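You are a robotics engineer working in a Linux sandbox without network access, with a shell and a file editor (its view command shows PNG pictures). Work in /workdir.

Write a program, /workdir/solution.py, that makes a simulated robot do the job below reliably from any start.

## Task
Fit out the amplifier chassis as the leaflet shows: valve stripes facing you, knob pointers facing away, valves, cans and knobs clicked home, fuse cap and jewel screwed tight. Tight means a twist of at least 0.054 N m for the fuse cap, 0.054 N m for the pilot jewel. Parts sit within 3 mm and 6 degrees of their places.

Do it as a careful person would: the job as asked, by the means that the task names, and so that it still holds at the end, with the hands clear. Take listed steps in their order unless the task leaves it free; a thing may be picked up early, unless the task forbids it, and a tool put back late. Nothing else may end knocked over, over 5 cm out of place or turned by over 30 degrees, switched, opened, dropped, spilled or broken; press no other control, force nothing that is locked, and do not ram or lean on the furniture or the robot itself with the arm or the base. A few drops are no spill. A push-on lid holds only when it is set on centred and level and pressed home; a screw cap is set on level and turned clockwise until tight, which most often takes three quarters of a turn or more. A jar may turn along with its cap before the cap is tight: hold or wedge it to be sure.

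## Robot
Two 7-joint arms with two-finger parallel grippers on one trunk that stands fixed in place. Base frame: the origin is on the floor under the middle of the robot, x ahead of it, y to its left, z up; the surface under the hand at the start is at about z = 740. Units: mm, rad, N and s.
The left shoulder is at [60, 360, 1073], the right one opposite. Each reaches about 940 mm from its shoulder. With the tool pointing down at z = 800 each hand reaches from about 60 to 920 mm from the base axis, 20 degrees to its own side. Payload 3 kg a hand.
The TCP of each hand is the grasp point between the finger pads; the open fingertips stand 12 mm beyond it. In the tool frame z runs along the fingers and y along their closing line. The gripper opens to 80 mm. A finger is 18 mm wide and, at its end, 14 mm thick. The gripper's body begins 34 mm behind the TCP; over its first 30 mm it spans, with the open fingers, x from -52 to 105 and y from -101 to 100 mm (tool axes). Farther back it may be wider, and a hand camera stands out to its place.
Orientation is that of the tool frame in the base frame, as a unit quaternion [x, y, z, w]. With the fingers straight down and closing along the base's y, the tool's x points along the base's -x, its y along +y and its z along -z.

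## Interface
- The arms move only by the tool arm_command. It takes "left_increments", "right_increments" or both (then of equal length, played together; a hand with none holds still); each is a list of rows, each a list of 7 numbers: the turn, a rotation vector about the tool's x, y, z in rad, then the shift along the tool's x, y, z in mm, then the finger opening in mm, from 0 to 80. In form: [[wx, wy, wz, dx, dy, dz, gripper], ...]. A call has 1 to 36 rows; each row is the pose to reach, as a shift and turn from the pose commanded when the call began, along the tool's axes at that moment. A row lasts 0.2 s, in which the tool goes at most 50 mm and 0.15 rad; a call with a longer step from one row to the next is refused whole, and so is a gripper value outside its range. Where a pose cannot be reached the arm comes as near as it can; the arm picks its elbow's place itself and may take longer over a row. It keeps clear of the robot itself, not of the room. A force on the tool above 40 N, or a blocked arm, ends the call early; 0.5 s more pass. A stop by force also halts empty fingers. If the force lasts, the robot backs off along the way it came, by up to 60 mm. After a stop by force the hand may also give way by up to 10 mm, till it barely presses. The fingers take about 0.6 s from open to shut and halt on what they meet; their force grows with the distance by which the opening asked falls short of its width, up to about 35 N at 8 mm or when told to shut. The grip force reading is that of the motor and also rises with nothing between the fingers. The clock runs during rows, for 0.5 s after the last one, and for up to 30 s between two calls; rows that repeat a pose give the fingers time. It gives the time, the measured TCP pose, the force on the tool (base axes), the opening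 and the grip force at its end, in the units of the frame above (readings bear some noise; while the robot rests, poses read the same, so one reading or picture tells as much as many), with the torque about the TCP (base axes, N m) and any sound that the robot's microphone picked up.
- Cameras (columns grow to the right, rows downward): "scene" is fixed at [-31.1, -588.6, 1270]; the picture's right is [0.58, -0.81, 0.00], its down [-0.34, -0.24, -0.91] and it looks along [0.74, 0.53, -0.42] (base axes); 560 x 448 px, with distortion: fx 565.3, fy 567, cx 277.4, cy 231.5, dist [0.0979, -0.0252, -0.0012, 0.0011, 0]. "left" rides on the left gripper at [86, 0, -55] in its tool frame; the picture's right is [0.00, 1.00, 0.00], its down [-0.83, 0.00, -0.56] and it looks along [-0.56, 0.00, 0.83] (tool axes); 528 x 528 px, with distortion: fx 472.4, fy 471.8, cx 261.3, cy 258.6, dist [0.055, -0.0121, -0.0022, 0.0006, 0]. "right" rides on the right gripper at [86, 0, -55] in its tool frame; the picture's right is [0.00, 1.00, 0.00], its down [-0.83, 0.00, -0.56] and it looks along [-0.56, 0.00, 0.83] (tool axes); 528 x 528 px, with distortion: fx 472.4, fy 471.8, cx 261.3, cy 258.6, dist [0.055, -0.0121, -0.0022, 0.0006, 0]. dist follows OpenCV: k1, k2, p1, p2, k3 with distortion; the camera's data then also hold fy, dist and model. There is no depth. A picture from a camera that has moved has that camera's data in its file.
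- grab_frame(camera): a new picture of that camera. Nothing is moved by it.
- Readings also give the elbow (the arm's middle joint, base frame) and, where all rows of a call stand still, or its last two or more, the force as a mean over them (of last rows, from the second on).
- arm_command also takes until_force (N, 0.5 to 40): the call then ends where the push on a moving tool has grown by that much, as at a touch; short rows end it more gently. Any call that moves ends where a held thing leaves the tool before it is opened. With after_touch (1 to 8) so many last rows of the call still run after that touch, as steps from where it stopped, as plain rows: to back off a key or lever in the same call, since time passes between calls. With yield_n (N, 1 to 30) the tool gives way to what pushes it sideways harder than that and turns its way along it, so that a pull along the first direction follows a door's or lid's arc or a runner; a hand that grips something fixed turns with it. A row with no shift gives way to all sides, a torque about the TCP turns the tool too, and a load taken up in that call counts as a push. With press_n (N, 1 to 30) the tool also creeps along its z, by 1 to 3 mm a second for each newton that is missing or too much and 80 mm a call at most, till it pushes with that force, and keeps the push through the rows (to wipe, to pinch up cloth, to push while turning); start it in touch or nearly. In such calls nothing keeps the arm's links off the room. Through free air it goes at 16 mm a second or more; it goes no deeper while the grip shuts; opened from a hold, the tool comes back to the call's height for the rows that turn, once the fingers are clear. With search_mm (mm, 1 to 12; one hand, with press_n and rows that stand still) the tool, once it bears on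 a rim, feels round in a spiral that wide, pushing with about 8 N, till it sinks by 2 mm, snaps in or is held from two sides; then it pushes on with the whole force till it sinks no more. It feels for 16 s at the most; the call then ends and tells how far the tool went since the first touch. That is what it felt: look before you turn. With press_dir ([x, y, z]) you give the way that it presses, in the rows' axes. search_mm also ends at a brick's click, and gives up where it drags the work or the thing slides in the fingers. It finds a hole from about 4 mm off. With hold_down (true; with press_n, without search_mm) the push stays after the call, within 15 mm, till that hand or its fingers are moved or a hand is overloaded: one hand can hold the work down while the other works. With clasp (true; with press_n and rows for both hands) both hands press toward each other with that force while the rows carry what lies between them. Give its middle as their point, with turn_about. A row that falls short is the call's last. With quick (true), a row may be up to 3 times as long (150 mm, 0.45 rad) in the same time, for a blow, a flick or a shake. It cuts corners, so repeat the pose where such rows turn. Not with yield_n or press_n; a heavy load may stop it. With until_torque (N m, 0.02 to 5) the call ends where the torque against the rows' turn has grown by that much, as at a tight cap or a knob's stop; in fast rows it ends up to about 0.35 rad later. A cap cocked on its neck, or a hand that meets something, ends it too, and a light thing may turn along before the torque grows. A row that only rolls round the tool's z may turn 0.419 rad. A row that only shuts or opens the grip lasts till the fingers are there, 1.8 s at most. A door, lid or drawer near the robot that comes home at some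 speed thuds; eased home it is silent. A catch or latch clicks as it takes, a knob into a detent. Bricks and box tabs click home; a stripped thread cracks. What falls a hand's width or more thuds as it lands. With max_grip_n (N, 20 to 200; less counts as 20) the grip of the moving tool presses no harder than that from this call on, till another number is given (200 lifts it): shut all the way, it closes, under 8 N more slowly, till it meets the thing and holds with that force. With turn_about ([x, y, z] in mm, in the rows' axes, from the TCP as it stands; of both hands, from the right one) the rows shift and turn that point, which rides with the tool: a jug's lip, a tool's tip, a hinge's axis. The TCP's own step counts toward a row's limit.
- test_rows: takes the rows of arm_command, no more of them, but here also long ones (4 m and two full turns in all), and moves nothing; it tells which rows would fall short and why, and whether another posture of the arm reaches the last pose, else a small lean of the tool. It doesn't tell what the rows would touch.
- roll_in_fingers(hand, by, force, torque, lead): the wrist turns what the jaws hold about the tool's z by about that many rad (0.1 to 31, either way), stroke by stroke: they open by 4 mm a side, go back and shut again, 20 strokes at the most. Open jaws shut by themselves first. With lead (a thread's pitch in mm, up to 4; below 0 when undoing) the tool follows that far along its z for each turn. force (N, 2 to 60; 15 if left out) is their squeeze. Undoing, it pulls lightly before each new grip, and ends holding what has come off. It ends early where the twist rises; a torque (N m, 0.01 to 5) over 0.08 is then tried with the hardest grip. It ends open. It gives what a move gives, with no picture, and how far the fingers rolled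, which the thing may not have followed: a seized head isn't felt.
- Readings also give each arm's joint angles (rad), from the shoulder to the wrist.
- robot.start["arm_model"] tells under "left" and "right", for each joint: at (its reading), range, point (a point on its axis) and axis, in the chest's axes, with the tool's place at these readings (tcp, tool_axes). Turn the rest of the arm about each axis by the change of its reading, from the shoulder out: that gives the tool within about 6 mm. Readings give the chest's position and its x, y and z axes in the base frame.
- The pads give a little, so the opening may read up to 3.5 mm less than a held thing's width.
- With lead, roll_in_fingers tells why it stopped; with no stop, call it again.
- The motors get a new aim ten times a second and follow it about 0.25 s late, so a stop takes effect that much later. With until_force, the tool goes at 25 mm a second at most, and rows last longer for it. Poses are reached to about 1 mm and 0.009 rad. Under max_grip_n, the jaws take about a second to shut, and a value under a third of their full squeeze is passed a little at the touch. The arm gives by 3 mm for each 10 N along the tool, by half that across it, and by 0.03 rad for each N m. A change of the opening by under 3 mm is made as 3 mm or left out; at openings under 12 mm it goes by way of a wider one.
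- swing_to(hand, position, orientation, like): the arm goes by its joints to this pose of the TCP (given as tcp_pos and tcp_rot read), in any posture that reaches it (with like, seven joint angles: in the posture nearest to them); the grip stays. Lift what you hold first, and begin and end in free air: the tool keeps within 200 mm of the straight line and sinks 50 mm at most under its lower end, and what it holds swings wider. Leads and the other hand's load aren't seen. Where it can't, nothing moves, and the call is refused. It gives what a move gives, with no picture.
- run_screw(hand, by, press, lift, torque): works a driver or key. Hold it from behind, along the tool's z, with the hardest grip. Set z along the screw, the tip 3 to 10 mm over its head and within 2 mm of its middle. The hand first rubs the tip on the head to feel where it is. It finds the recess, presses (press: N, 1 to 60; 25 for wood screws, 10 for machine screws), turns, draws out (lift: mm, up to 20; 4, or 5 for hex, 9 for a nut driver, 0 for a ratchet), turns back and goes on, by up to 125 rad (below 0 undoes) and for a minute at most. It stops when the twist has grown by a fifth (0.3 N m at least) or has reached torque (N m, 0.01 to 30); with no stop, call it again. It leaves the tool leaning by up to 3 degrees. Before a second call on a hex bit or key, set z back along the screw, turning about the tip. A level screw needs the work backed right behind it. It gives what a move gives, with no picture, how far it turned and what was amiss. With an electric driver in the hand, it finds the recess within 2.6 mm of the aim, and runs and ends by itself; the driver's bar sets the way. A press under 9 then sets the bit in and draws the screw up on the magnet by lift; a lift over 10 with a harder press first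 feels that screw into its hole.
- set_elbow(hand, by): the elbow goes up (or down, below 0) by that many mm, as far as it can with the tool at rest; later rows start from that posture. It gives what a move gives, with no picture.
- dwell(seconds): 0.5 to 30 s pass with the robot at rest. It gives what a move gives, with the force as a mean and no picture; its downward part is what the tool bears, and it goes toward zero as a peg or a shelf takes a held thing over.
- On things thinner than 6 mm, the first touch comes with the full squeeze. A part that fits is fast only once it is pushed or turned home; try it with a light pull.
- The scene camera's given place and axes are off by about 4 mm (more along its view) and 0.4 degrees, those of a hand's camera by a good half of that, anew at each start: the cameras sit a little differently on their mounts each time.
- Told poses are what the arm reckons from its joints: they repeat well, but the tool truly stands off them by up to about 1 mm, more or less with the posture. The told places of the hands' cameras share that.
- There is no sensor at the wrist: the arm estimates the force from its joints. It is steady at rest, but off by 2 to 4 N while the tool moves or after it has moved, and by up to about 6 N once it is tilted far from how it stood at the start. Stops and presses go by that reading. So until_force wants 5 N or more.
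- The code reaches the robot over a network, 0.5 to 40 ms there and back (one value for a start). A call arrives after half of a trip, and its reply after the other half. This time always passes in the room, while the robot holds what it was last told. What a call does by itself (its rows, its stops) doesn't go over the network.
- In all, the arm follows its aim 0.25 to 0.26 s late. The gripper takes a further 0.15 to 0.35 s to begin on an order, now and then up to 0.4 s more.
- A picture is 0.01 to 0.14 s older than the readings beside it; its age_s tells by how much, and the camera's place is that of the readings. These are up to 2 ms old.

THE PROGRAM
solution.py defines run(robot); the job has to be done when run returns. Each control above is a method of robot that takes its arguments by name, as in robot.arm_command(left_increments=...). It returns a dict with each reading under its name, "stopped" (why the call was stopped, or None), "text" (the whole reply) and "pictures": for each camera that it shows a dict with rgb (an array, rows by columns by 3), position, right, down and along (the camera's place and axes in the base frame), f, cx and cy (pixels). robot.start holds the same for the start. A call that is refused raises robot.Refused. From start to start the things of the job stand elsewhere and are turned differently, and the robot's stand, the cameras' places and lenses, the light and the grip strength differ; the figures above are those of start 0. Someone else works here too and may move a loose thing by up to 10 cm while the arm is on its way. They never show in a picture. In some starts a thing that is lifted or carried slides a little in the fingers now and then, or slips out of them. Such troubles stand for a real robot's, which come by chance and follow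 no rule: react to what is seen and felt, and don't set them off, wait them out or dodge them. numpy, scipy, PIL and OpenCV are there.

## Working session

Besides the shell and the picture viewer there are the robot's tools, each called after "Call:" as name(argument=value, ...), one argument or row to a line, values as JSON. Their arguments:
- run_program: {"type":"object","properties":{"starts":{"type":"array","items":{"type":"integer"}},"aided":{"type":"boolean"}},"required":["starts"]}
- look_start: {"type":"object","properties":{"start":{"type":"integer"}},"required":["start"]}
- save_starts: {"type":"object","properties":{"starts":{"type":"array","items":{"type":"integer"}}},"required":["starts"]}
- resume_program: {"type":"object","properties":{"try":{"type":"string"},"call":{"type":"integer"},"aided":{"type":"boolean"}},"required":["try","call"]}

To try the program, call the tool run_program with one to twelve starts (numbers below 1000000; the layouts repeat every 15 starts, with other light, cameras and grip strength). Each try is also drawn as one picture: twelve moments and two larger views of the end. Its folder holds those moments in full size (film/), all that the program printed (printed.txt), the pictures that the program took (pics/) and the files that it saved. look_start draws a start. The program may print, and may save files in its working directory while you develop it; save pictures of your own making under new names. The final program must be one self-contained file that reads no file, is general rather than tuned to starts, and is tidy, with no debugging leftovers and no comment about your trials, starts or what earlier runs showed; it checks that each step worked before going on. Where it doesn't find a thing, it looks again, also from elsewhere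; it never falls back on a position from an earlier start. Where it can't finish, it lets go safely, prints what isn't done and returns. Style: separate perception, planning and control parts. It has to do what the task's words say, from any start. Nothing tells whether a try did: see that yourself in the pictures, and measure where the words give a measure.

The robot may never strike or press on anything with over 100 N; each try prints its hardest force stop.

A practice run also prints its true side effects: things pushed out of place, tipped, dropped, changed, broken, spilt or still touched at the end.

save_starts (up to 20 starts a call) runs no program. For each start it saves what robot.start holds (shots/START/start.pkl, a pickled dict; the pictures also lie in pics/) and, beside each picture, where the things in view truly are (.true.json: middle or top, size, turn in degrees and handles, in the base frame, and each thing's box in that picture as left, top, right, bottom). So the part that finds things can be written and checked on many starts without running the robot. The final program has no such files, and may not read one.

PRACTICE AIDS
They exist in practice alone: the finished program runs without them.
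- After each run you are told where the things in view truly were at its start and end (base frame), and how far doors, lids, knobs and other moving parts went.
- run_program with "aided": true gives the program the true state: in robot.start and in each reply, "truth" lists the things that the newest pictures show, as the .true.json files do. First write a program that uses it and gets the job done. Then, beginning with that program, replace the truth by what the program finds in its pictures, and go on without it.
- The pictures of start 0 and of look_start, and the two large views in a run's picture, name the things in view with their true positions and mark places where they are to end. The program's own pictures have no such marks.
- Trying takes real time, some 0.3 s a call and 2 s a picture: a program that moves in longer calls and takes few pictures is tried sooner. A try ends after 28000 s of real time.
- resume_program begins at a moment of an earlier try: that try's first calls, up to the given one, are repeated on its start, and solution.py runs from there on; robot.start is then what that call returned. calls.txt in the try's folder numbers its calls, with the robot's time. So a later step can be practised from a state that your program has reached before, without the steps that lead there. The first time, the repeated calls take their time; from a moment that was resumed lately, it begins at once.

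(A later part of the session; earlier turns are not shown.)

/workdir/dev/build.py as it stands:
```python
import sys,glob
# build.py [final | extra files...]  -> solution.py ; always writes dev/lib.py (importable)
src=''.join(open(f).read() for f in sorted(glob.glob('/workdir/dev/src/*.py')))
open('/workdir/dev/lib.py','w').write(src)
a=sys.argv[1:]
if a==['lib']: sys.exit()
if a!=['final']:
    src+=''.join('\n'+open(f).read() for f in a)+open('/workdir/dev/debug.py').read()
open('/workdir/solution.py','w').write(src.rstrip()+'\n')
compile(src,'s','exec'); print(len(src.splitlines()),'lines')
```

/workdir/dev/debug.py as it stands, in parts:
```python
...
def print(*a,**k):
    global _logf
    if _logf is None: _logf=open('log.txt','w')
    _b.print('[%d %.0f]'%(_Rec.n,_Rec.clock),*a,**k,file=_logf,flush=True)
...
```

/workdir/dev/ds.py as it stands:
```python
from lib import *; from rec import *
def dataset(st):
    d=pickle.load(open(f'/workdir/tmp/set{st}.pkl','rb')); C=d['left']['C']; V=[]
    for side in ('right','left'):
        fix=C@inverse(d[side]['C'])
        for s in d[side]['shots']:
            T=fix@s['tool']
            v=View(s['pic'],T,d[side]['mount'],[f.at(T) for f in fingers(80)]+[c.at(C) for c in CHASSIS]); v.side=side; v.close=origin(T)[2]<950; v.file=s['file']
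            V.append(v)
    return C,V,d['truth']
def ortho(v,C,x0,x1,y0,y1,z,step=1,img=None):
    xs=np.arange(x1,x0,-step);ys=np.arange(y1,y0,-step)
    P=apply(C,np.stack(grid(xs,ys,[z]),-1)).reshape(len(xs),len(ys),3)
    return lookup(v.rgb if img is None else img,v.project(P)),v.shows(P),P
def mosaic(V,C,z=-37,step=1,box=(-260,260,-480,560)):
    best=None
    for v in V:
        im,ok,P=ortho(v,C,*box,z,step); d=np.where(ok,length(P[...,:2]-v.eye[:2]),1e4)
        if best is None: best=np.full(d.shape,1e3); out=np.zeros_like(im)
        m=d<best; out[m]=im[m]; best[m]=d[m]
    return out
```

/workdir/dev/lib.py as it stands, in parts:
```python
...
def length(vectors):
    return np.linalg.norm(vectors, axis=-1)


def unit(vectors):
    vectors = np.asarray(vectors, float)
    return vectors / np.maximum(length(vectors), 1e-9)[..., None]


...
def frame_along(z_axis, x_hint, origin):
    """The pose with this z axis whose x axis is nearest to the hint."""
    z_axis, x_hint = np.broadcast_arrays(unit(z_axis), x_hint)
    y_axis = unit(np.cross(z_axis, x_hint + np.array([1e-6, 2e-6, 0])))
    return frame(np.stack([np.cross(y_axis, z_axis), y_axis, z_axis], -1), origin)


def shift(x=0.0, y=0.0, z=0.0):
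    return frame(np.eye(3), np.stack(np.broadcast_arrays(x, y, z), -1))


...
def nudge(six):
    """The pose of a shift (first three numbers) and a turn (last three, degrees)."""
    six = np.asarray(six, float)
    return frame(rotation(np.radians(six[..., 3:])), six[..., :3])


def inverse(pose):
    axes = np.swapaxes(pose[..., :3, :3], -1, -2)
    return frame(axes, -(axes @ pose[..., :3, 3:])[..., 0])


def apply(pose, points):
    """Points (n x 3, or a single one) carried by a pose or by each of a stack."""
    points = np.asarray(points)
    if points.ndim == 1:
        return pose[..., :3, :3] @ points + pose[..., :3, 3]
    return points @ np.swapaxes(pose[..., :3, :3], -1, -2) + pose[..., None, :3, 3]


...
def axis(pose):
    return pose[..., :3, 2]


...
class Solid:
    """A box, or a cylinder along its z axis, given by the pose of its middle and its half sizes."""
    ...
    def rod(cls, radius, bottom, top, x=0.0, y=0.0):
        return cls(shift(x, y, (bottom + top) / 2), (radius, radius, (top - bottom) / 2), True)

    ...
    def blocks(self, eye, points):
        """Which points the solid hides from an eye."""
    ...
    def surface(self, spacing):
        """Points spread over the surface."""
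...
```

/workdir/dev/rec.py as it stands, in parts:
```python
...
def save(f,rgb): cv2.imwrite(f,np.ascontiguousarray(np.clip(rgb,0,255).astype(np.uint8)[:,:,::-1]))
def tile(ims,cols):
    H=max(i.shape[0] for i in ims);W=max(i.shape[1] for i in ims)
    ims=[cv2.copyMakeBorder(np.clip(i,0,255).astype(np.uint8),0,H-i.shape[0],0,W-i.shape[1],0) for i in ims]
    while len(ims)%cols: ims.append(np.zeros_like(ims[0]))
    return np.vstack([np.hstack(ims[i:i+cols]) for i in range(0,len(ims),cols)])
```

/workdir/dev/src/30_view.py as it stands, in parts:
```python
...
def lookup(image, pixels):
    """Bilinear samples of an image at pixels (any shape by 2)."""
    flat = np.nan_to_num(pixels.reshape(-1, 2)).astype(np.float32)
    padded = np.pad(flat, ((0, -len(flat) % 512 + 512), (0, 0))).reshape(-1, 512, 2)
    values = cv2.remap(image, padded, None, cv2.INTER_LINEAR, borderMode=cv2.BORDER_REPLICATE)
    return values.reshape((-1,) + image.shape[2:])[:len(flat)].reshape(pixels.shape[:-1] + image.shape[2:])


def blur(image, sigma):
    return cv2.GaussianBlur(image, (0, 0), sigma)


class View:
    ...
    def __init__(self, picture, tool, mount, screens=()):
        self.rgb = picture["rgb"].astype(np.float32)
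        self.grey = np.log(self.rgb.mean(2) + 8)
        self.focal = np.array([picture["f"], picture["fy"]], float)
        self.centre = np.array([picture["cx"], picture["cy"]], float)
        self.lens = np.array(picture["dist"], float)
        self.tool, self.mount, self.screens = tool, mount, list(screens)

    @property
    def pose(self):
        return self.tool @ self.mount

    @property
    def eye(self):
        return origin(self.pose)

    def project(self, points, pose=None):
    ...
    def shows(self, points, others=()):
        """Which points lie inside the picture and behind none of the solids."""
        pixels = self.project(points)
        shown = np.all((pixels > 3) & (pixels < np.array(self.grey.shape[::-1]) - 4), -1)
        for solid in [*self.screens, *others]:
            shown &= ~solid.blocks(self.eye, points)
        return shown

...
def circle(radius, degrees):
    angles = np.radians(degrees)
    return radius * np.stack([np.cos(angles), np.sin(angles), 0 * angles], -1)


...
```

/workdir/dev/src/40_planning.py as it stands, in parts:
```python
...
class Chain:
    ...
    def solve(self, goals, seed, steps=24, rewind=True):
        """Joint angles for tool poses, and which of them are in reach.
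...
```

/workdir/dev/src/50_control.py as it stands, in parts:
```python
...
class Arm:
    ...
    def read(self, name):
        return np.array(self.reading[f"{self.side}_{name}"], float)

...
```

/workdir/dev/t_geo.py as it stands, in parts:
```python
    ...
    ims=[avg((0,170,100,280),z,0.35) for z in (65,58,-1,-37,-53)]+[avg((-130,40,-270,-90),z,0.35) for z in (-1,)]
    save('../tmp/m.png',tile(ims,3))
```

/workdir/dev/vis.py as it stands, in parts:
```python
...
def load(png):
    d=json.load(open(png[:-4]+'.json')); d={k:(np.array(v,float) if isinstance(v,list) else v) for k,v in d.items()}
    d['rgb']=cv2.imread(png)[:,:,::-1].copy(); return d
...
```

View /workdir/tmp/m.png

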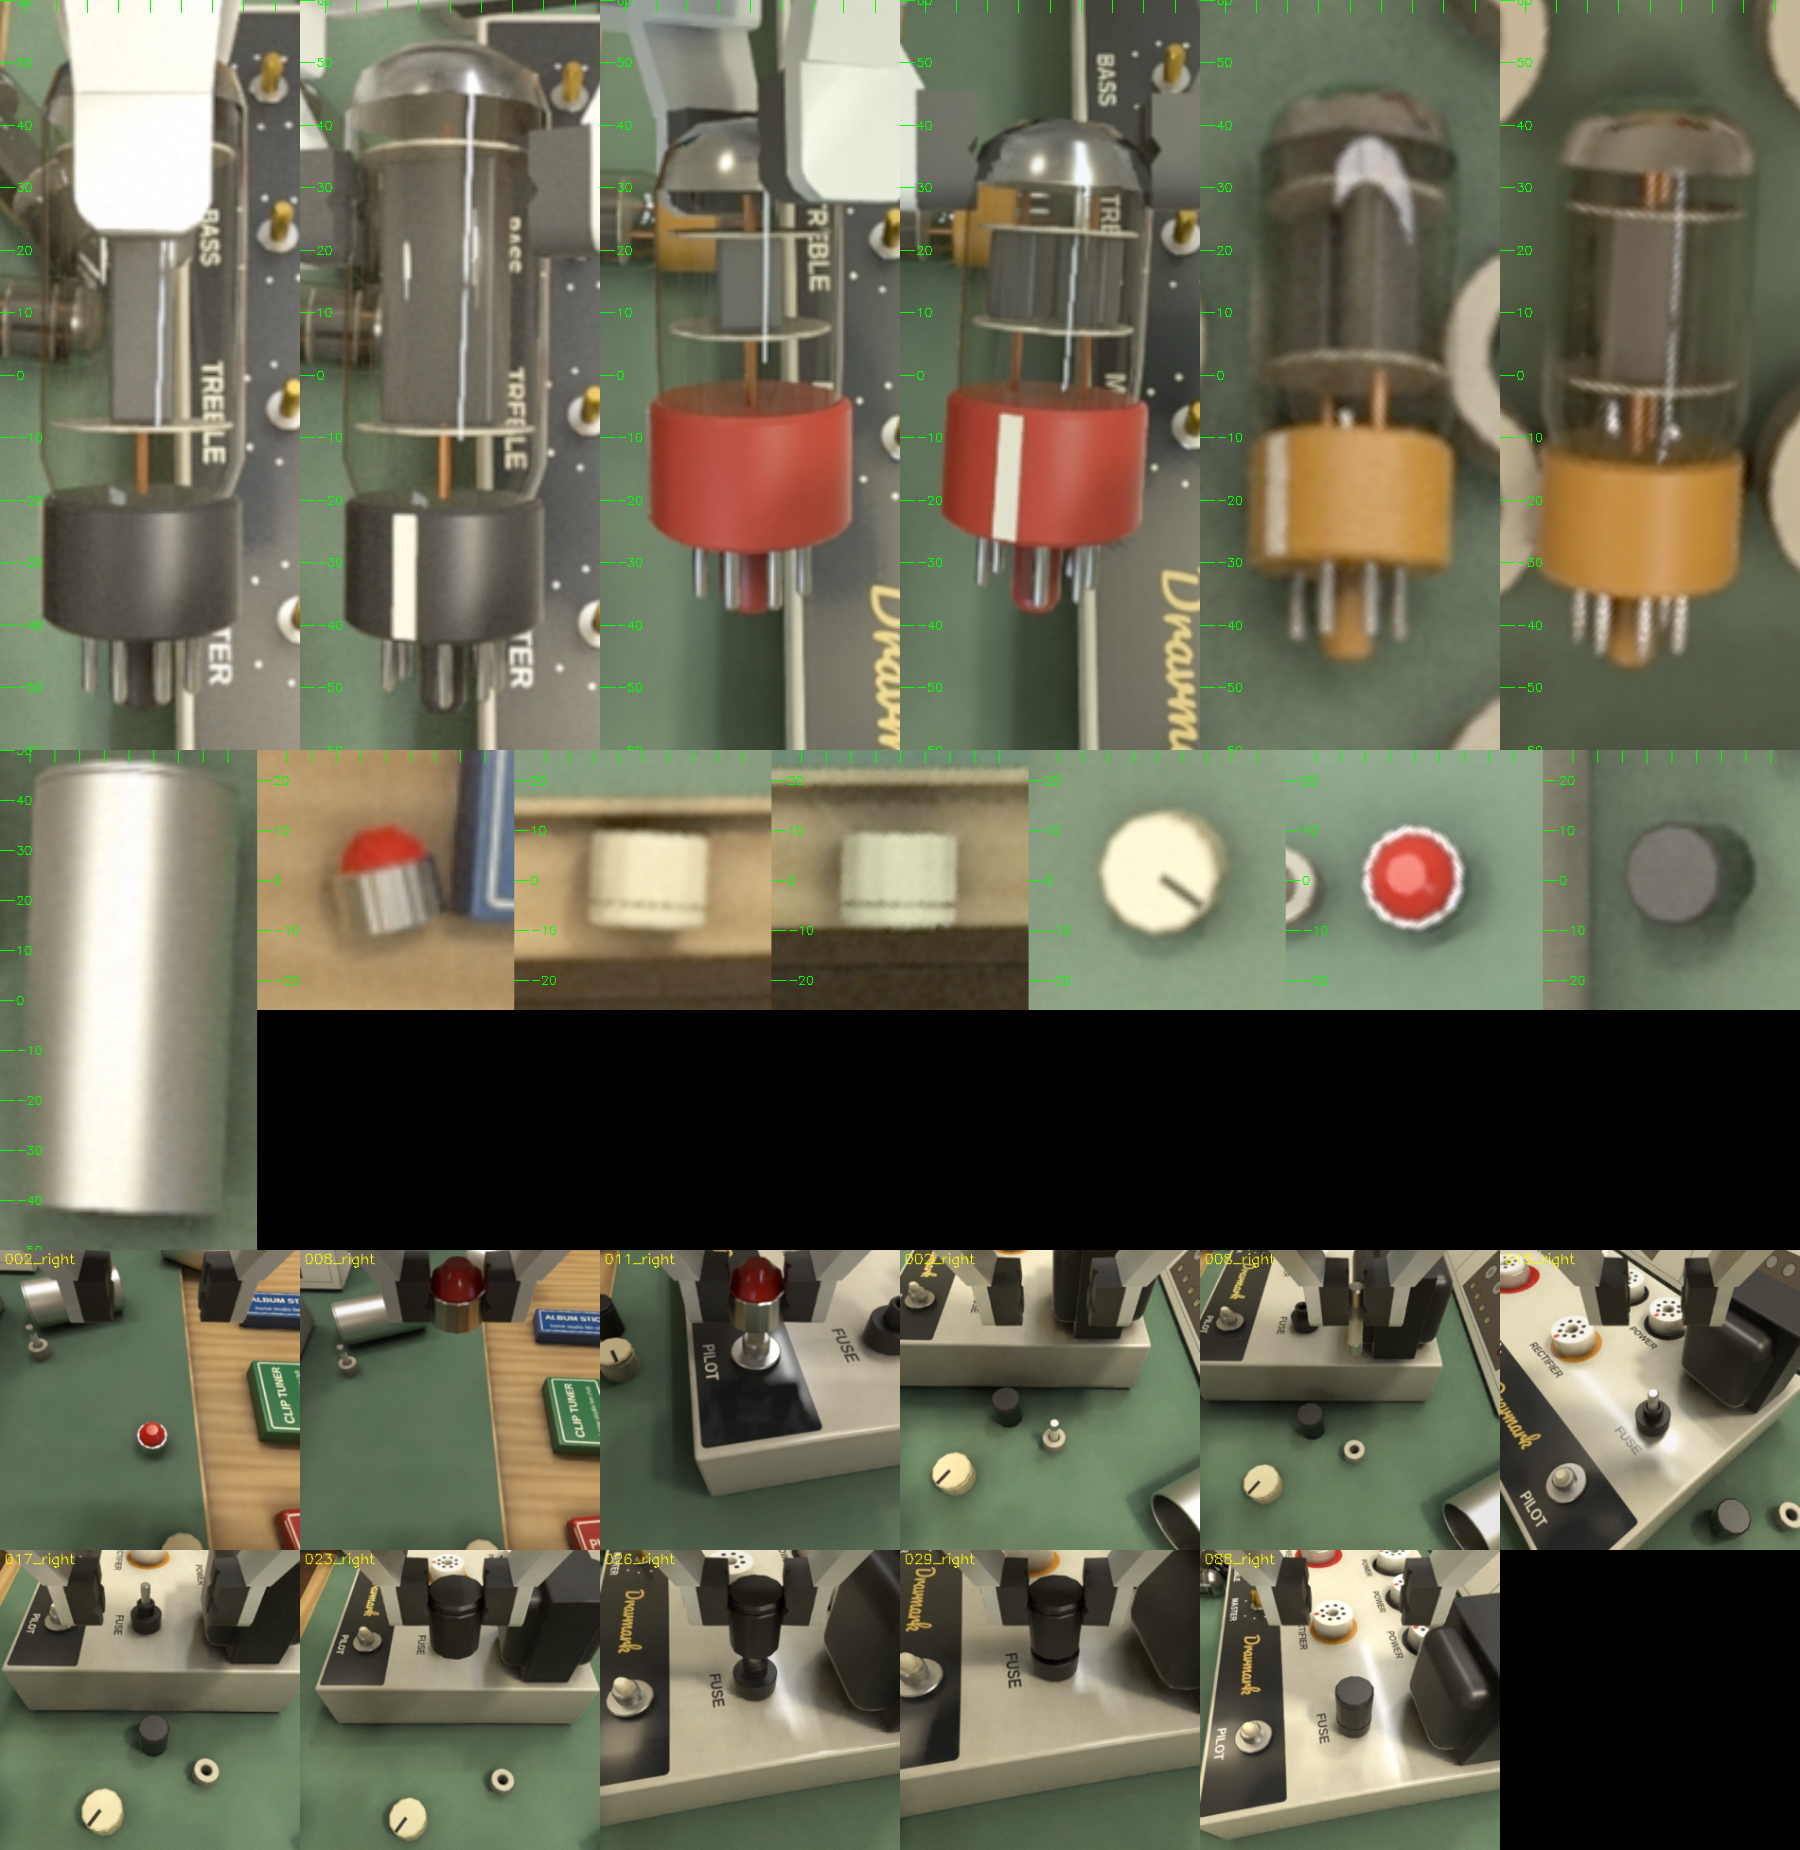

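```bash
cd /workdir; cat >> dev/src/20_model.py <<'E'

@dataclass(eq=False)
class Kind:
    """The shape of a part: turned round its z axis, with its bottom at the origin and its mark on +x."""
    name: str
    length: float
    width: float
    body: list          # solids that it takes up
    opaque: list        # solids that hide its own edges
    sides: list         # (radius, height, radius, height, weight) of the lines of its outline
    rims: list          # (radius, height, weight, style) of its circular edges
    paint: list         # (radius, lowest, highest, colour) of its coloured bands
    family: str = "small"

    def __post_init__(self):
        self.points = np.concatenate([solid.surface(6) for solid in self.body])
        self.middle = Z * self.length / 2


STEP, BRIGHT_LINE, DARK_LINE = 0, 1, -1
BASE_RADIUS, BASE_BOTTOM, BASE_TOP = 16.0, 14.0, 34.0


def valve(name, size, glass, colour):
    shoulder, mica = size - 10.0, glass - 1.9
    return Kind(
        name, size, 2 * max(glass, BASE_RADIUS),
        body=[Solid.rod(10, 0, BASE_BOTTOM), Solid.rod(BASE_RADIUS, BASE_BOTTOM, BASE_TOP),
              Solid.rod(glass, BASE_TOP, size - 6), Solid.rod(glass - 5, size - 6, size)],
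        opaque=[Solid.rod(BASE_RADIUS - 0.4, BASE_BOTTOM + 0.3, BASE_TOP - 0.3), Solid.rod(7, 45, size - 17),
                Solid.rod(mica - 1, 44, 45), Solid.rod(mica - 1, size - 18, size - 17),
                Solid.rod(glass - 2, shoulder + 0.5, size - 5), Solid.rod(8, 3, BASE_BOTTOM)],
        sides=[(BASE_RADIUS, BASE_BOTTOM, BASE_RADIUS, BASE_TOP, 2.0), (glass, 40, glass, shoulder, 0.4),
               (glass - 0.5, shoulder, glass - 3.5, size - 4.5, 0.4), (glass - 3.5, size - 4.5, 6, size - 1, 0.4)],
        rims=[(BASE_RADIUS, BASE_BOTTOM, 1.5, STEP), (BASE_RADIUS, BASE_TOP, 0.8, STEP),
              (mica, 44.7, 0.8, BRIGHT_LINE), (mica, size - 17.3, 0.8, BRIGHT_LINE)],
        paint=[(BASE_RADIUS, BASE_BOTTOM, BASE_TOP, colour), (9, 46, size - 18, "dark")], family="valve")


def drum(name, size, radius, colour, grooves=(), family="small"):
    return Kind(name, size, 2 * radius, body=[Solid.rod(radius, 0, size)], opaque=[Solid.rod(radius - 0.3, 0.2, size - 0.2)],
                sides=[(radius, 0, radius, size, 1.0)],
                rims=[(radius, 0, 1.0, STEP), (radius, size, 1.0, STEP), *grooves],
                paint=[(radius, 0, size, colour)], family=family)


POWER = valve("power valve", 106.0, 16.5, "dark")
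RECTIFIER = valve("rectifier valve", 90.0, 16.5, "orange")
PREAMP = valve("preamp valve", 78.0, 14.5, "red")
CAN = drum("screening can", 85.0, 20.0, "metal", family="can")
KNOB = drum("pointer knob", 18.0, 11.5, "cream", grooves=[(11.5, 14.0, 0.6, DARK_LINE)])
CAP = drum("fuse cap", 25.0, 10.5, "dark")
FUSE = drum("mains fuse", 32.0, 3.0, "metal", family="fuse")
JEWEL = Kind("pilot jewel", 20.0, 19.0, body=[Solid.rod(9.7, 0, 12), Solid.rod(8, 12, 20)],
             opaque=[Solid.rod(9.3, 0.2, 11.8), Solid.rod(6.5, 12, 17)],
             sides=[(9.6, 0, 9.6, 12, 1.0), (8.5, 12, 7, 16.5, 1.0), (7, 16.5, 3.5, 19.7, 1.0)],
             rims=[(9.6, 0, 0.7, STEP), (8.5, 12, 1.0, STEP)],
             paint=[(7, 12.5, 18, "red"), (9.6, 0, 11, "metal")])
KINDS = [POWER, RECTIFIER, PREAMP, CAN, FUSE, JEWEL, CAP, KNOB]

E
cat > dev/src/32_fit.py <<'E'

# =============================================================================
# Perception: fitting the shape of a part to pictures
# =============================================================================

def contour(kind, eye):
    """Edges of a part as seen from a point in its frame: points, tangents, weights and styles."""
    bearing, distance = np.degrees(np.arctan2(eye[1], eye[0])), np.hypot(eye[0], eye[1]) + 1e-6
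    pieces = []
    for r0, s0, r1, s1, weight in kind.sides:
        count = max(int(np.hypot(r1 - r0, s1 - s0) / 2.2), 2)
        along = (np.arange(count) + 0.7) / (count + 0.4)
        radii, heights = r0 + along * (r1 - r0), s0 + along * (s1 - s0)
        cosine = (radii + (r0 - r1) / (s1 - s0) * (heights - eye[2])) / distance
        for side in (-1, 1):
            outward = circle(1, bearing + side * np.degrees(np.arccos(np.clip(cosine, -1, 1))))
            pieces.append((outward * radii[:, None] + Z * heights[:, None], unit(outward * (r1 - r0) + Z * (s1 - s0)),
                           weight * (abs(cosine) < 1), np.full(count, STEP)))
    for radius, height, weight, style in kind.rims:
        angles = np.linspace(-180, 180, max(int(radius * 2.6), 16), endpoint=False)
        near = abs(angles) < 80 if style else np.ones(len(angles))
        pieces.append((circle(radius, bearing + angles) + Z * height, circle(1, bearing + angles + 90),
                       weight * near, np.full(len(angles), style)))
    points, tangents, weights, styles = (np.concatenate(column) for column in zip(*pieces))
    weights = weights * length(np.cross(tangents, unit(points - eye)))
    keep = weights > 0.1
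    for solid in kind.opaque:
        keep &= ~solid.blocks(eye, points)
    return points[keep], tangents[keep], weights[keep], styles[keep]


class EdgeMatch:
    """For each edge point of a part, the best edge in one view within some mm across it."""

    SAMPLES = 25

    def __init__(self, kind, pose, view, span, others):
        points, tangents, weights, styles = contour(kind, apply(inverse(pose), view.eye))
        shown = view.shows(apply(pose, points), others)
        self.view, self.points, self.expected = view, points[shown], weights[shown]
        self.share = self.expected.sum() / max(weights.sum(), 1e-6)
        world = apply(pose, self.points)
        self.scale = view.focal[0] / length(apply(pose, kind.middle) - view.eye)
        pixels = view.project(world)
        along = unit(view.project(world + tangents[shown] @ pose[:3, :3].T * 0.3) - pixels)
        self.normals = along[:, ::-1] * [1, -1]
        reach = max(span * self.scale, 1.6)
        offsets, strength = self.search(pixels, along, styles[shown], reach)
        self.targets = pixels + offsets[:, None] * self.normals
        self.weights = self.expected * strength

    def search(self, pixels, along, styles, reach):
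        offsets = np.linspace(-reach, reach, self.SAMPLES)
        width = float(np.clip(reach / 5, 0.7, 3.0))
        image = self.view.smooth(width * 0.8)
        centres = pixels[:, None] + offsets[:, None] * self.normals[:, None]

        def colours(across):
            spots = centres + across * self.normals[:, None]
            return (lookup(image, spots + along[:, None] * 0.6 * self.scale)
                    + lookup(image, spots - along[:, None] * 0.6 * self.scale)) / 2

        before, after = colours(-width), colours(width)
        level = (before + after).mean(-1) / 2 + 25
        contrast = length(after - before) / level / 1.7
        if styles.any():
            flank = max(1.6, 1.1 * self.scale)
            middle, sign = colours(0).mean(-1), styles[:, None]
            rise = [sign * (middle - colours(side * flank).mean(-1)) for side in (-1, 1)]
            line = np.maximum(0.7 * np.minimum(*rise) + 0.3 * np.maximum(*rise), 0) * 1.6 / level
            contrast = np.where(sign != 0, line, contrast)
        strength = contrast / (contrast + 0.12)
        peak = (contrast[:, 1:-1] >= contrast[:, :-2]) & (contrast[:, 1:-1] > contrast[:, 2:])
        merit = peak * strength[:, 1:-1] * np.exp(-1.2 * (offsets[1:-1] / reach) ** 2)
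        rows, best = np.arange(len(merit)), merit.argmax(1) + 1
        a, b, c = (contrast[rows, best + i] for i in (-1, 0, 1))
        fine = np.clip((a - c) / (2 * np.minimum(a - 2 * b + c, -1e-9)), -1, 1)
        return offsets[best] + fine * (offsets[1] - offsets[0]), strength[rows, best] * (merit.max(1, initial=0) > 0)

    def misfit(self, poses):
        """Distances (mm) of the edge points from their edges, for a pose or a stack."""
        return np.sum((self.view.project(apply(poses, self.points)) - self.targets) * self.normals, -1) / self.scale


def near_to(pose, kind, spread, tilt):
    """A prior: the part's middle lies within spread (mm, for x, y, z) and its axis within tilt of a pose."""
    def misfit(poses):
        moved = (apply(poses, kind.middle) - apply(pose, kind.middle)) / spread
        return np.concatenate([moved, (axis(poses) - axis(pose)) / np.radians(tilt)], -1)
    return misfit


def fit_edges(kind, pose, views, prior, spans=(4.0, 2.5, 1.4, 0.8), others=()):
    """The pose that lays a part's edges on those of the views, and how well they agree (0 to 1)."""
    centre = shift(*kind.middle)
    probes = centre @ nudge(np.r_[np.zeros((1, 6)), np.eye(6)[:5] * 0.05]) @ inverse(centre)
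    for span in spans:
        matches = [EdgeMatch(kind, pose, view, span, others) for view in views]
        matches = [match for match in matches if len(match.points) > 5]
        if not matches:
            return pose, 0.0
        tolerance = np.concatenate([np.full(len(m.points), max(span / 3.5, 0.5 / m.scale)) for m in matches])
        weights = np.concatenate([m.weights for m in matches])
        for _ in range(4):
            errors = np.concatenate([m.misfit(pose @ probes) for m in matches], 1) / tolerance
            trust = weights / (1 + errors[0] ** 2) ** 2
            errors = np.c_[errors * np.sqrt(trust / 3), prior(pose @ probes)]
            slopes = (errors[1:] - errors[0]).T / 0.05
            step = np.linalg.solve(slopes.T @ slopes + 1e-3 * np.eye(5), -slopes.T @ errors[0])
            pose = pose @ centre @ nudge([*step, 0]) @ inverse(centre)
    agreement = sum(m.weights @ np.exp(-(m.misfit(pose) / max(0.6, 0.9 / m.scale)) ** 2) for m in matches)
    return pose, agreement / sum(m.expected.sum() for m in matches)

E
python3 - <<'E'
p='/workdir/dev/src/30_view.py'; s=open(p).read()
s=s.replace('''        self.tool, self.mount, self.screens = tool, mount, list(screens)
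''','''        self.tool, self.mount, self.screens = tool, mount, list(screens)
        self.smoothed = {}

    def smooth(self, sigma):
        sigma = round(sigma * 2) / 2
        if sigma not in self.smoothed:
            self.smoothed[sigma] = blur(self.rgb, sigma)
        return self.smoothed[sigma]
''')
open(p,'w').write(s)
p='/workdir/dev/ds.py'; s=open(p).read()
s=s.replace('''C=d['left']['C']; V=[]''','''C=np.eye(4); V=[]
    for t in d['truth']: t['c']=apply(inverse(d['left']['C']),np.array(t['centre']))''')
open(p,'w').write(s)
E
python3 dev/build.py lib; cd dev; cat >> ds.py <<'E'
KN={k.name:k for k in KINDS}
def overlay(v,kind,pose,size=200,half=None,col=(0,255,0)):
    c=v.project(apply(pose,kind.middle)); h=(half or kind.length/2+12)*v.focal[0]/length(apply(pose,kind.middle)-v.eye); sc=size/2/h
    M=np.array([[sc,0,size/2-sc*c[0]],[0,sc,size/2-sc*c[1]]])
    im=cv2.warpAffine((255*(np.clip(np.float32(v.rgb),0,255)/255)**0.7).astype(np.uint8),M,(size,size),flags=cv2.INTER_CUBIC)
    P=apply(pose,contour(kind,apply(inverse(pose),v.eye))[0]); ok=v.shows(P)
    for u,o in zip(v.project(P)@M[:,:2].T+M[:,2],ok):
        if o and 0<=u[0]<size-1 and 0<=u[1]<size-1: im[int(u[1]+.5),int(u[0]+.5)]=col
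    u=v.project(apply(pose,Z*kind.length))@M[:,:2].T+M[:,2]; cv2.circle(im,(int(u[0]),int(u[1])),3,(255,0,255),1)
    return im
def bestview(V,p): return min(V,key=lambda v:length(v.eye[:2]-p[:2])+1e3*(~v.shows(p+circle(25,np.arange(0,360,90)))).sum())
E
cat > t_label.py <<'E'
from ds import *
import sys,time
def label(st):
    C,V,T=dataset(st); V=[v for v in V if not v.close]; out=[]
    for t in T:
        k=KN.get(t['name'])
        if not k: continue
        vs=sorted([v for v in V if v.shows(t['c'][None])[0]],key=lambda v:length(v.eye-t['c']))[:3]
        if not vs: print('unseen',st,t['name'],t['c']); continue
        dirs=[Z] if t['tilt']<3 else [circle(np.sin(np.radians(t['tilt'])),a)+Z*np.cos(np.radians(t['tilt'])) for a in np.arange(0,360,12.)]
        res=[]
        for d in dirs:
            p=frame_along(d,Z+X*0.01,t['c']-d*k.length/2)
            res.append(fit_edges(k,p,vs[:2],near_to(p,k,np.array([1,1,1.]),8),spans=(3.5,1.5)))
        p=max(res,key=lambda r:r[1])[0]; p=shift(*(t['c']-apply(p,k.middle)))@p
        p,s=fit_edges(k,p,vs,near_to(p,k,np.array([3,3,1.5]),6))
        out.append((k.name,p,s,t,len(vs)))
    return out
if __name__=='__main__':
  for st in map(int,sys.argv[1:]): pickle.dump(label(st),open(f'../tmp/lab{st}.pkl','wb'))
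E
export OMP_NUM_THREADS=1 OPENBLAS_NUM_THREADS=1; time (python3 t_label.py 0 1 2 3 4 5 & python3 t_label.py 6 7 8 9 10 11; wait); cat > t_show.py <<'E'
from ds import *
ims={}
for st in range(12):
    C,V,T=dataset(st); V=[v for v in V if not v.close]
    for name,p,s,t,n in pickle.load(open(f'../tmp/lab{st}.pkl','rb')):
        k=KN[name]; im=overlay(bestview(V,t['c']),k,p,150); e=apply(p,k.middle)-t['c']
        cv2.putText(im,'%d %.2f n%d'%(st,s,n),(2,11),0,0.4,(255,255,0)); cv2.putText(im,'%.1f %.1f %.1f'%tuple(e),(2,145),0,0.4,(255,255,0)); ims.setdefault(name,[]).append(im)
print({k:len(v) for k,v in ims.items()})
save('../tmp/m.png',tile(ims['power valve']+ims['preamp valve']+ims['rectifier valve']+ims['screening can']+ims['pilot jewel']+ims['fuse cap']+ims['pointer knob'][:30]+ims['mains fuse'][:5],13))
E
python3 t_show.py
```

```text
unseen 6 mains fuse [  30.31 -245.27  -36.55]
unseen 6 power valve [-15.12 213.89 -36.55]
unseen 6 power valve [-153.27  169.36  -36.55]
unseen 6 power valve [ 10.62 428.8  -48.55]
unseen 6 power valve [115.02 254.44   2.45]
unseen 6 preamp valve [-180.77   24.45  -40.55]
unseen 6 preamp valve [168.   248.26 -36.55]
unseen 6 rectifier valve [103.42 372.48 -36.55]
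unseen 6 screening can [ 146.31 -244.67  -32.55]
unseen 6 screening can [ -59.25 -408.96  -39.55]
unseen 6 pointer knob [-120.87 -296.75  -43.55]
unseen 6 pointer knob [-133.04 -348.71  -43.55]
unseen 6 pointer knob [  39.99 -338.3   -43.55]
unseen 6 pointer knob [-184.94  -26.53  -50.55]
unseen 6 fuse cap [-157.45 -174.63  -40.55]
unseen 6 pilot jewel [  88.71 -420.47  -54.55]
unseen 7 mains fuse [  30.51 -245.72  -36.34]
unseen 7 power valve [-136.17   41.46  -36.34]
unseen 7 power valve [-151.01  184.48  -36.34]
unseen 7 power valve [107.14 325.2  -36.34]
unseen 7 power valve [151.06 253.15 -36.34]
unseen 7 preamp valve [ -0.73 445.31 -48.34]
unseen 7 preamp valve [ 77.03 224.23 -36.34]
unseen 7 rectifier valve [-67.91 274.39 -36.34]
unseen 7 screening can [ 193.48 -276.9   -32.34]
unseen 7 screening can [ -45.5  -258.64  -32.34]
unseen 7 pointer knob [  19.41 -332.71  -43.34]
unseen 7 pointer knob [ 132.35 -393.83  -50.34]
unseen 7 pointer knob [-149.47 -230.52  -43.34]
unseen 7 pointer knob [  74.45 -300.77  -43.34]
unseen 7 fuse cap [ -52.62 -363.63  -40.34]
unseen 7 pilot jewel [-157.61 -358.51  -42.34]
unseen 8 mains fuse [  31.29 -244.92  -37.73]
unseen 8 power valve [-62.04 369.18 -37.73]
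unseen 8 power valve [-156.21  216.28  -37.73]
unseen 8 power valve [ 10.93 343.1  -37.73]
unseen 8 power valve [105.87 288.   -37.73]
unseen 8 preamp valve [-107.99  419.23  -49.73]
unseen 8 preamp valve [ 42.83 255.07 -12.73]
unseen 8 rectifier valve [-152.37   68.28  -37.73]
unseen 8 screening can [   0.14 -386.89  -33.73]
unseen 8 pointer knob [-182.7  -237.69  -54.73]
unseen 8 pointer knob [-137.83 -360.74  -44.73]
unseen 8 pointer knob [ -31.77 -306.85  -44.73]
unseen 8 pointer knob [  56.13 -399.95  -54.73]
unseen 8 fuse cap [ -98.72 -257.78  -41.73]
unseen 8 pilot jewel [-158.6  -148.71  -43.73]
unseen 8 screening can [ 173.27 -271.07  -33.73]
unseen 9 mains fuse [  31.72 -244.59  -36.59]
unseen 9 power valve [-143.9    76.07  -36.59]
unseen 9 power valve [-159.15  205.04  -36.59]
unseen 9 power valve [ 54.43 418.45 -48.59]
unseen 9 power valve [163.75 254.66 -36.59]
unseen 9 preamp valve [153.46 406.64 -48.59]
unseen 9 preamp valve [ 82.78 238.51 -37.59]
unseen 9 rectifier valve [-35.31 288.28 -36.59]
unseen 9 screening can [ 174.81 -290.32  -32.59]
unseen 9 screening can [-144.4  -180.94  -32.59]
unseen 9 pointer knob [-184.14 -317.01  -50.59]
unseen 9 pointer knob [-185.56 -101.02  -55.59]
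unseen 9 pointer knob [ -21.04 -365.7   -43.59]
unseen 9 pointer knob [  61.01 -393.54  -55.59]
unseen 9 fuse cap [  -4.22 -275.66  -40.59]
unseen 9 pilot jewel [ -52.14 -316.76  -42.59]
unseen 10 mains fuse [  31.83 -244.07  -36.04]
unseen 10 power valve [152.47 309.59 -36.04]
unseen 10 power valve [-161.22  209.4   -36.04]
unseen 10 power valve [-34.34 219.09 -36.04]
unseen 10 power valve [188.2  255.06 -36.04]
unseen 10 preamp valve [-63.43 300.71 -36.04]
unseen 10 preamp valve [ 41.18 256.1  -11.04]
unseen 10 rectifier valve [-136.73  473.75  -48.04]
unseen 10 screening can [ 137.14 -266.67  -32.04]
unseen 10 screening can [-134.42 -377.29  -32.04]
unseen 10 pointer knob [ -32.46 -297.93  -43.04]
unseen 10 pointer knob [-162.39   -3.63  -43.04]
unseen 10 pointer knob [-138.07   47.7   -43.04]
unseen 10 pointer knob [-146.63 -135.43  -43.04]
unseen 10 fuse cap [ -81.45 -299.58  -40.04]
unseen 10 pilot jewel [  29.77 -390.11  -54.04]
unseen 11 mains fuse [  31.3  -245.13  -37.81]
unseen 11 power valve [-170.66    2.9   -37.81]
unseen 11 power valve [-156.62  308.9   -37.81]
unseen 11 power valve [ 81.39 401.87 -49.81]
unseen 11 power valve [145.37 284.86 -37.81]
unseen 11 preamp valve [-140.65   72.9   -37.81]
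unseen 11 preamp valve [ 46.37 288.87 -37.81]
unseen 11 rectifier valve [-129.64  167.9   -37.81]
unseen 11 screening can [ 108.3  -239.14  -33.81]
unseen 11 screening can [ -67.72 -378.11  -33.81]
unseen 11 pointer knob [ 149.28 -395.14  -54.81]
unseen 11 pointer knob [-166.67  -62.1   -44.81]
unseen 11 pointer knob [-148.69 -219.1   -44.81]
unseen 11 pointer knob [-192.71 -354.1   -54.81]
unseen 11 fuse cap [ 156.29 -307.14  -41.81]
unseen 11 pilot jewel [ -17.71 -335.12  -43.81]
unseen 0 mains fuse [  30.29 -245.26  -37.22]
unseen 0 power valve [ 44.83 413.71 -49.22]
unseen 0 power valve [152.68 349.46 -37.22]
unseen 0 power valve [-150.79  148.16  -37.22]
unseen 0 power valve [114.46 254.54   1.78]
unseen 0 preamp valve [-162.93   91.19  -37.22]
unseen 0 preamp valve [187.44 249.37 -38.22]
unseen 0 rectifier valve [ 23.53 284.76 -36.22]
unseen 0 screening can [ 135.2  -284.5   -33.22]
unseen 0 screening can [ 120.94 -395.47  -36.22]
unseen 0 pointer knob [-168.84 -301.8   -44.22]
unseen 0 pointer knob [ -34.77 -271.11  -44.22]
unseen 0 pointer knob [-185.47 -141.76  -54.22]
unseen 0 pointer knob [   2.06 -344.19  -44.22]
unseen 0 fuse cap [  -4.65 -221.18  -41.22]
unseen 0 pilot jewel [  65.94 -396.34  -55.22]
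unseen 1 power valve [-145.48   33.45  -37.53]
unseen 1 power valve [-123.25  199.85  -37.53]
unseen 1 power valve [118.26 290.89 -37.53]
unseen 1 power valve [113.87 254.81   1.47]
unseen 1 preamp valve [221.78 320.61 -37.53]
unseen 1 preamp valve [ 41.86 254.61 -12.53]
unseen 1 rectifier valve [ 93.45 399.49 -49.53]
unseen 1 screening can [-162.45 -268.87  -33.53]
unseen 1 pointer knob [  75.95 -350.91  -44.53]
unseen 1 pointer knob [-143.22 -342.56  -44.53]
unseen 1 pointer knob [-165.36 -393.94  -56.53]
unseen 1 pointer knob [ 202.92 -347.79  -44.53]
unseen 1 fuse cap [ -26.52 -263.6   -41.53]
unseen 1 pilot jewel [  75.22 -306.92  -43.53]
unseen 1 mains fuse [  31.18 -244.64  -37.53]
unseen 1 screening can [  90.39 -256.66  -33.53]
unseen 2 mains fuse [  30.75 -245.63  -37.32]
unseen 2 power valve [-135.92   23.57  -37.32]
unseen 2 power valve [  3.43 319.4  -37.32]
unseen 2 power valve [109.39 287.27 -37.32]
unseen 2 power valve [107.3  216.28 -37.32]
unseen 2 preamp valve [-161.68  225.6   -37.32]
unseen 2 preamp valve [183.36 259.19 -37.32]
unseen 2 rectifier valve [-141.55  339.57  -37.32]
unseen 2 screening can [ 148.74 -254.77  -33.32]
unseen 2 screening can [ -17.42 -396.58  -37.32]
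unseen 2 pointer knob [-191.1  -121.37  -54.32]
unseen 2 pointer knob [ -90.29 -282.49  -44.32]
unseen 2 pointer knob [ -50.36 -339.54  -44.32]
unseen 2 pointer knob [-109.37 -347.47  -44.32]
unseen 2 fuse cap [  51.58 -391.66  -53.32]
unseen 3 mains fuse [  32.99 -244.28  -36.9 ]
unseen 3 power valve [  1.59 349.6  -36.9 ]
unseen 3 power valve [-144.72  180.    -36.9 ]
unseen 3 power valve [126.68 329.1  -36.9 ]
unseen 3 power valve [113.97 256.05   2.1 ]
unseen 3 preamp valve [-115.47  366.12  -36.9 ]
unseen 3 preamp valve [199.88 279.39 -37.9 ]
unseen 3 rectifier valve [ 99.39 399.99 -48.9 ]
unseen 3 screening can [ 206.08 -266.59  -32.9 ]
unseen 3 screening can [-165.96 -258.08  -32.9 ]
unseen 3 pointer knob [ 117.47 -364.94  -43.9 ]
unseen 3 pointer knob [-125.53 -364.92  -43.9 ]
unseen 3 pointer knob [-189.88  -29.18  -53.9 ]
unseen 3 pointer knob [ -28.85 -285.53  -43.9 ]
unseen 3 fuse cap [  11.46 -362.37  -40.9 ]
unseen 4 mains fuse [  30.28 -245.13  -37.12]
unseen 4 power valve [120.24 321.42 -37.12]
unseen 4 power valve [-218.06  267.38  -49.12]
unseen 4 power valve [-102.23  499.64  -49.12]
unseen 4 power valve [167.09 270.05 -37.12]
unseen 4 preamp valve [-188.81  176.37  -43.12]
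unseen 4 preamp valve [ 41.52 255.59 -12.12]
unseen 4 rectifier valve [-178.99  209.73  -39.12]
unseen 4 screening can [ 143.03 -264.14  -33.12]
unseen 4 screening can [ 110.66 -423.39  -44.12]
unseen 4 pointer knob [-159.44 -340.92  -44.12]
unseen 4 pointer knob [  52.37 -416.45  -54.12]
unseen 4 pointer knob [ -31.1  -348.37  -44.12]
unseen 4 pointer knob [-141.93 -242.23  -44.12]
unseen 4 fuse cap [-136.62 -109.96  -41.12]
unseen 5 mains fuse [  30.59 -244.57  -36.96]
unseen 5 power valve [-145.84  326.23  -36.96]
unseen 5 power valve [ 77.33 364.22 -36.96]
unseen 5 power valve [-11.32 443.62 -48.96]
unseen 5 power valve [195.95 280.69 -36.96]
unseen 5 preamp valve [-76.62 376.92 -37.96]
unseen 5 preamp valve [ 43.84 255.37 -11.96]
unseen 5 rectifier valve [-147.36  212.23  -36.96]
unseen 5 screening can [ 200.45 -275.34  -32.96]
unseen 5 screening can [-140.1  -175.8   -32.96]
unseen 5 pointer knob [-141.08 -393.8   -55.96]
unseen 5 pointer knob [ -40.59 -283.25  -43.96]
unseen 5 pointer knob [ 175.1  -353.22  -43.96]
unseen 5 pointer knob [-188.74 -316.59  -55.96]
unseen 5 fuse cap [ -29.94 -361.3   -40.96]
{}
real	0m1.644s
user	0m2.297s
sys	0m0.780s
Traceback (most recent call last):
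  File "/workdir/dev/t_show.py", line 9, in <module>
    save('../tmp/m.png',tile(ims['power valve']+ims['preamp valve']+ims['rectifier valve']+ims['screening can']+ims['pilot jewel']+ims['fuse cap']+ims['pointer knob'][:30]+ims['mains fuse'][:5],13))
                             ~~~^^^^^^^^^^^^^^^
KeyError: 'power valve'
```

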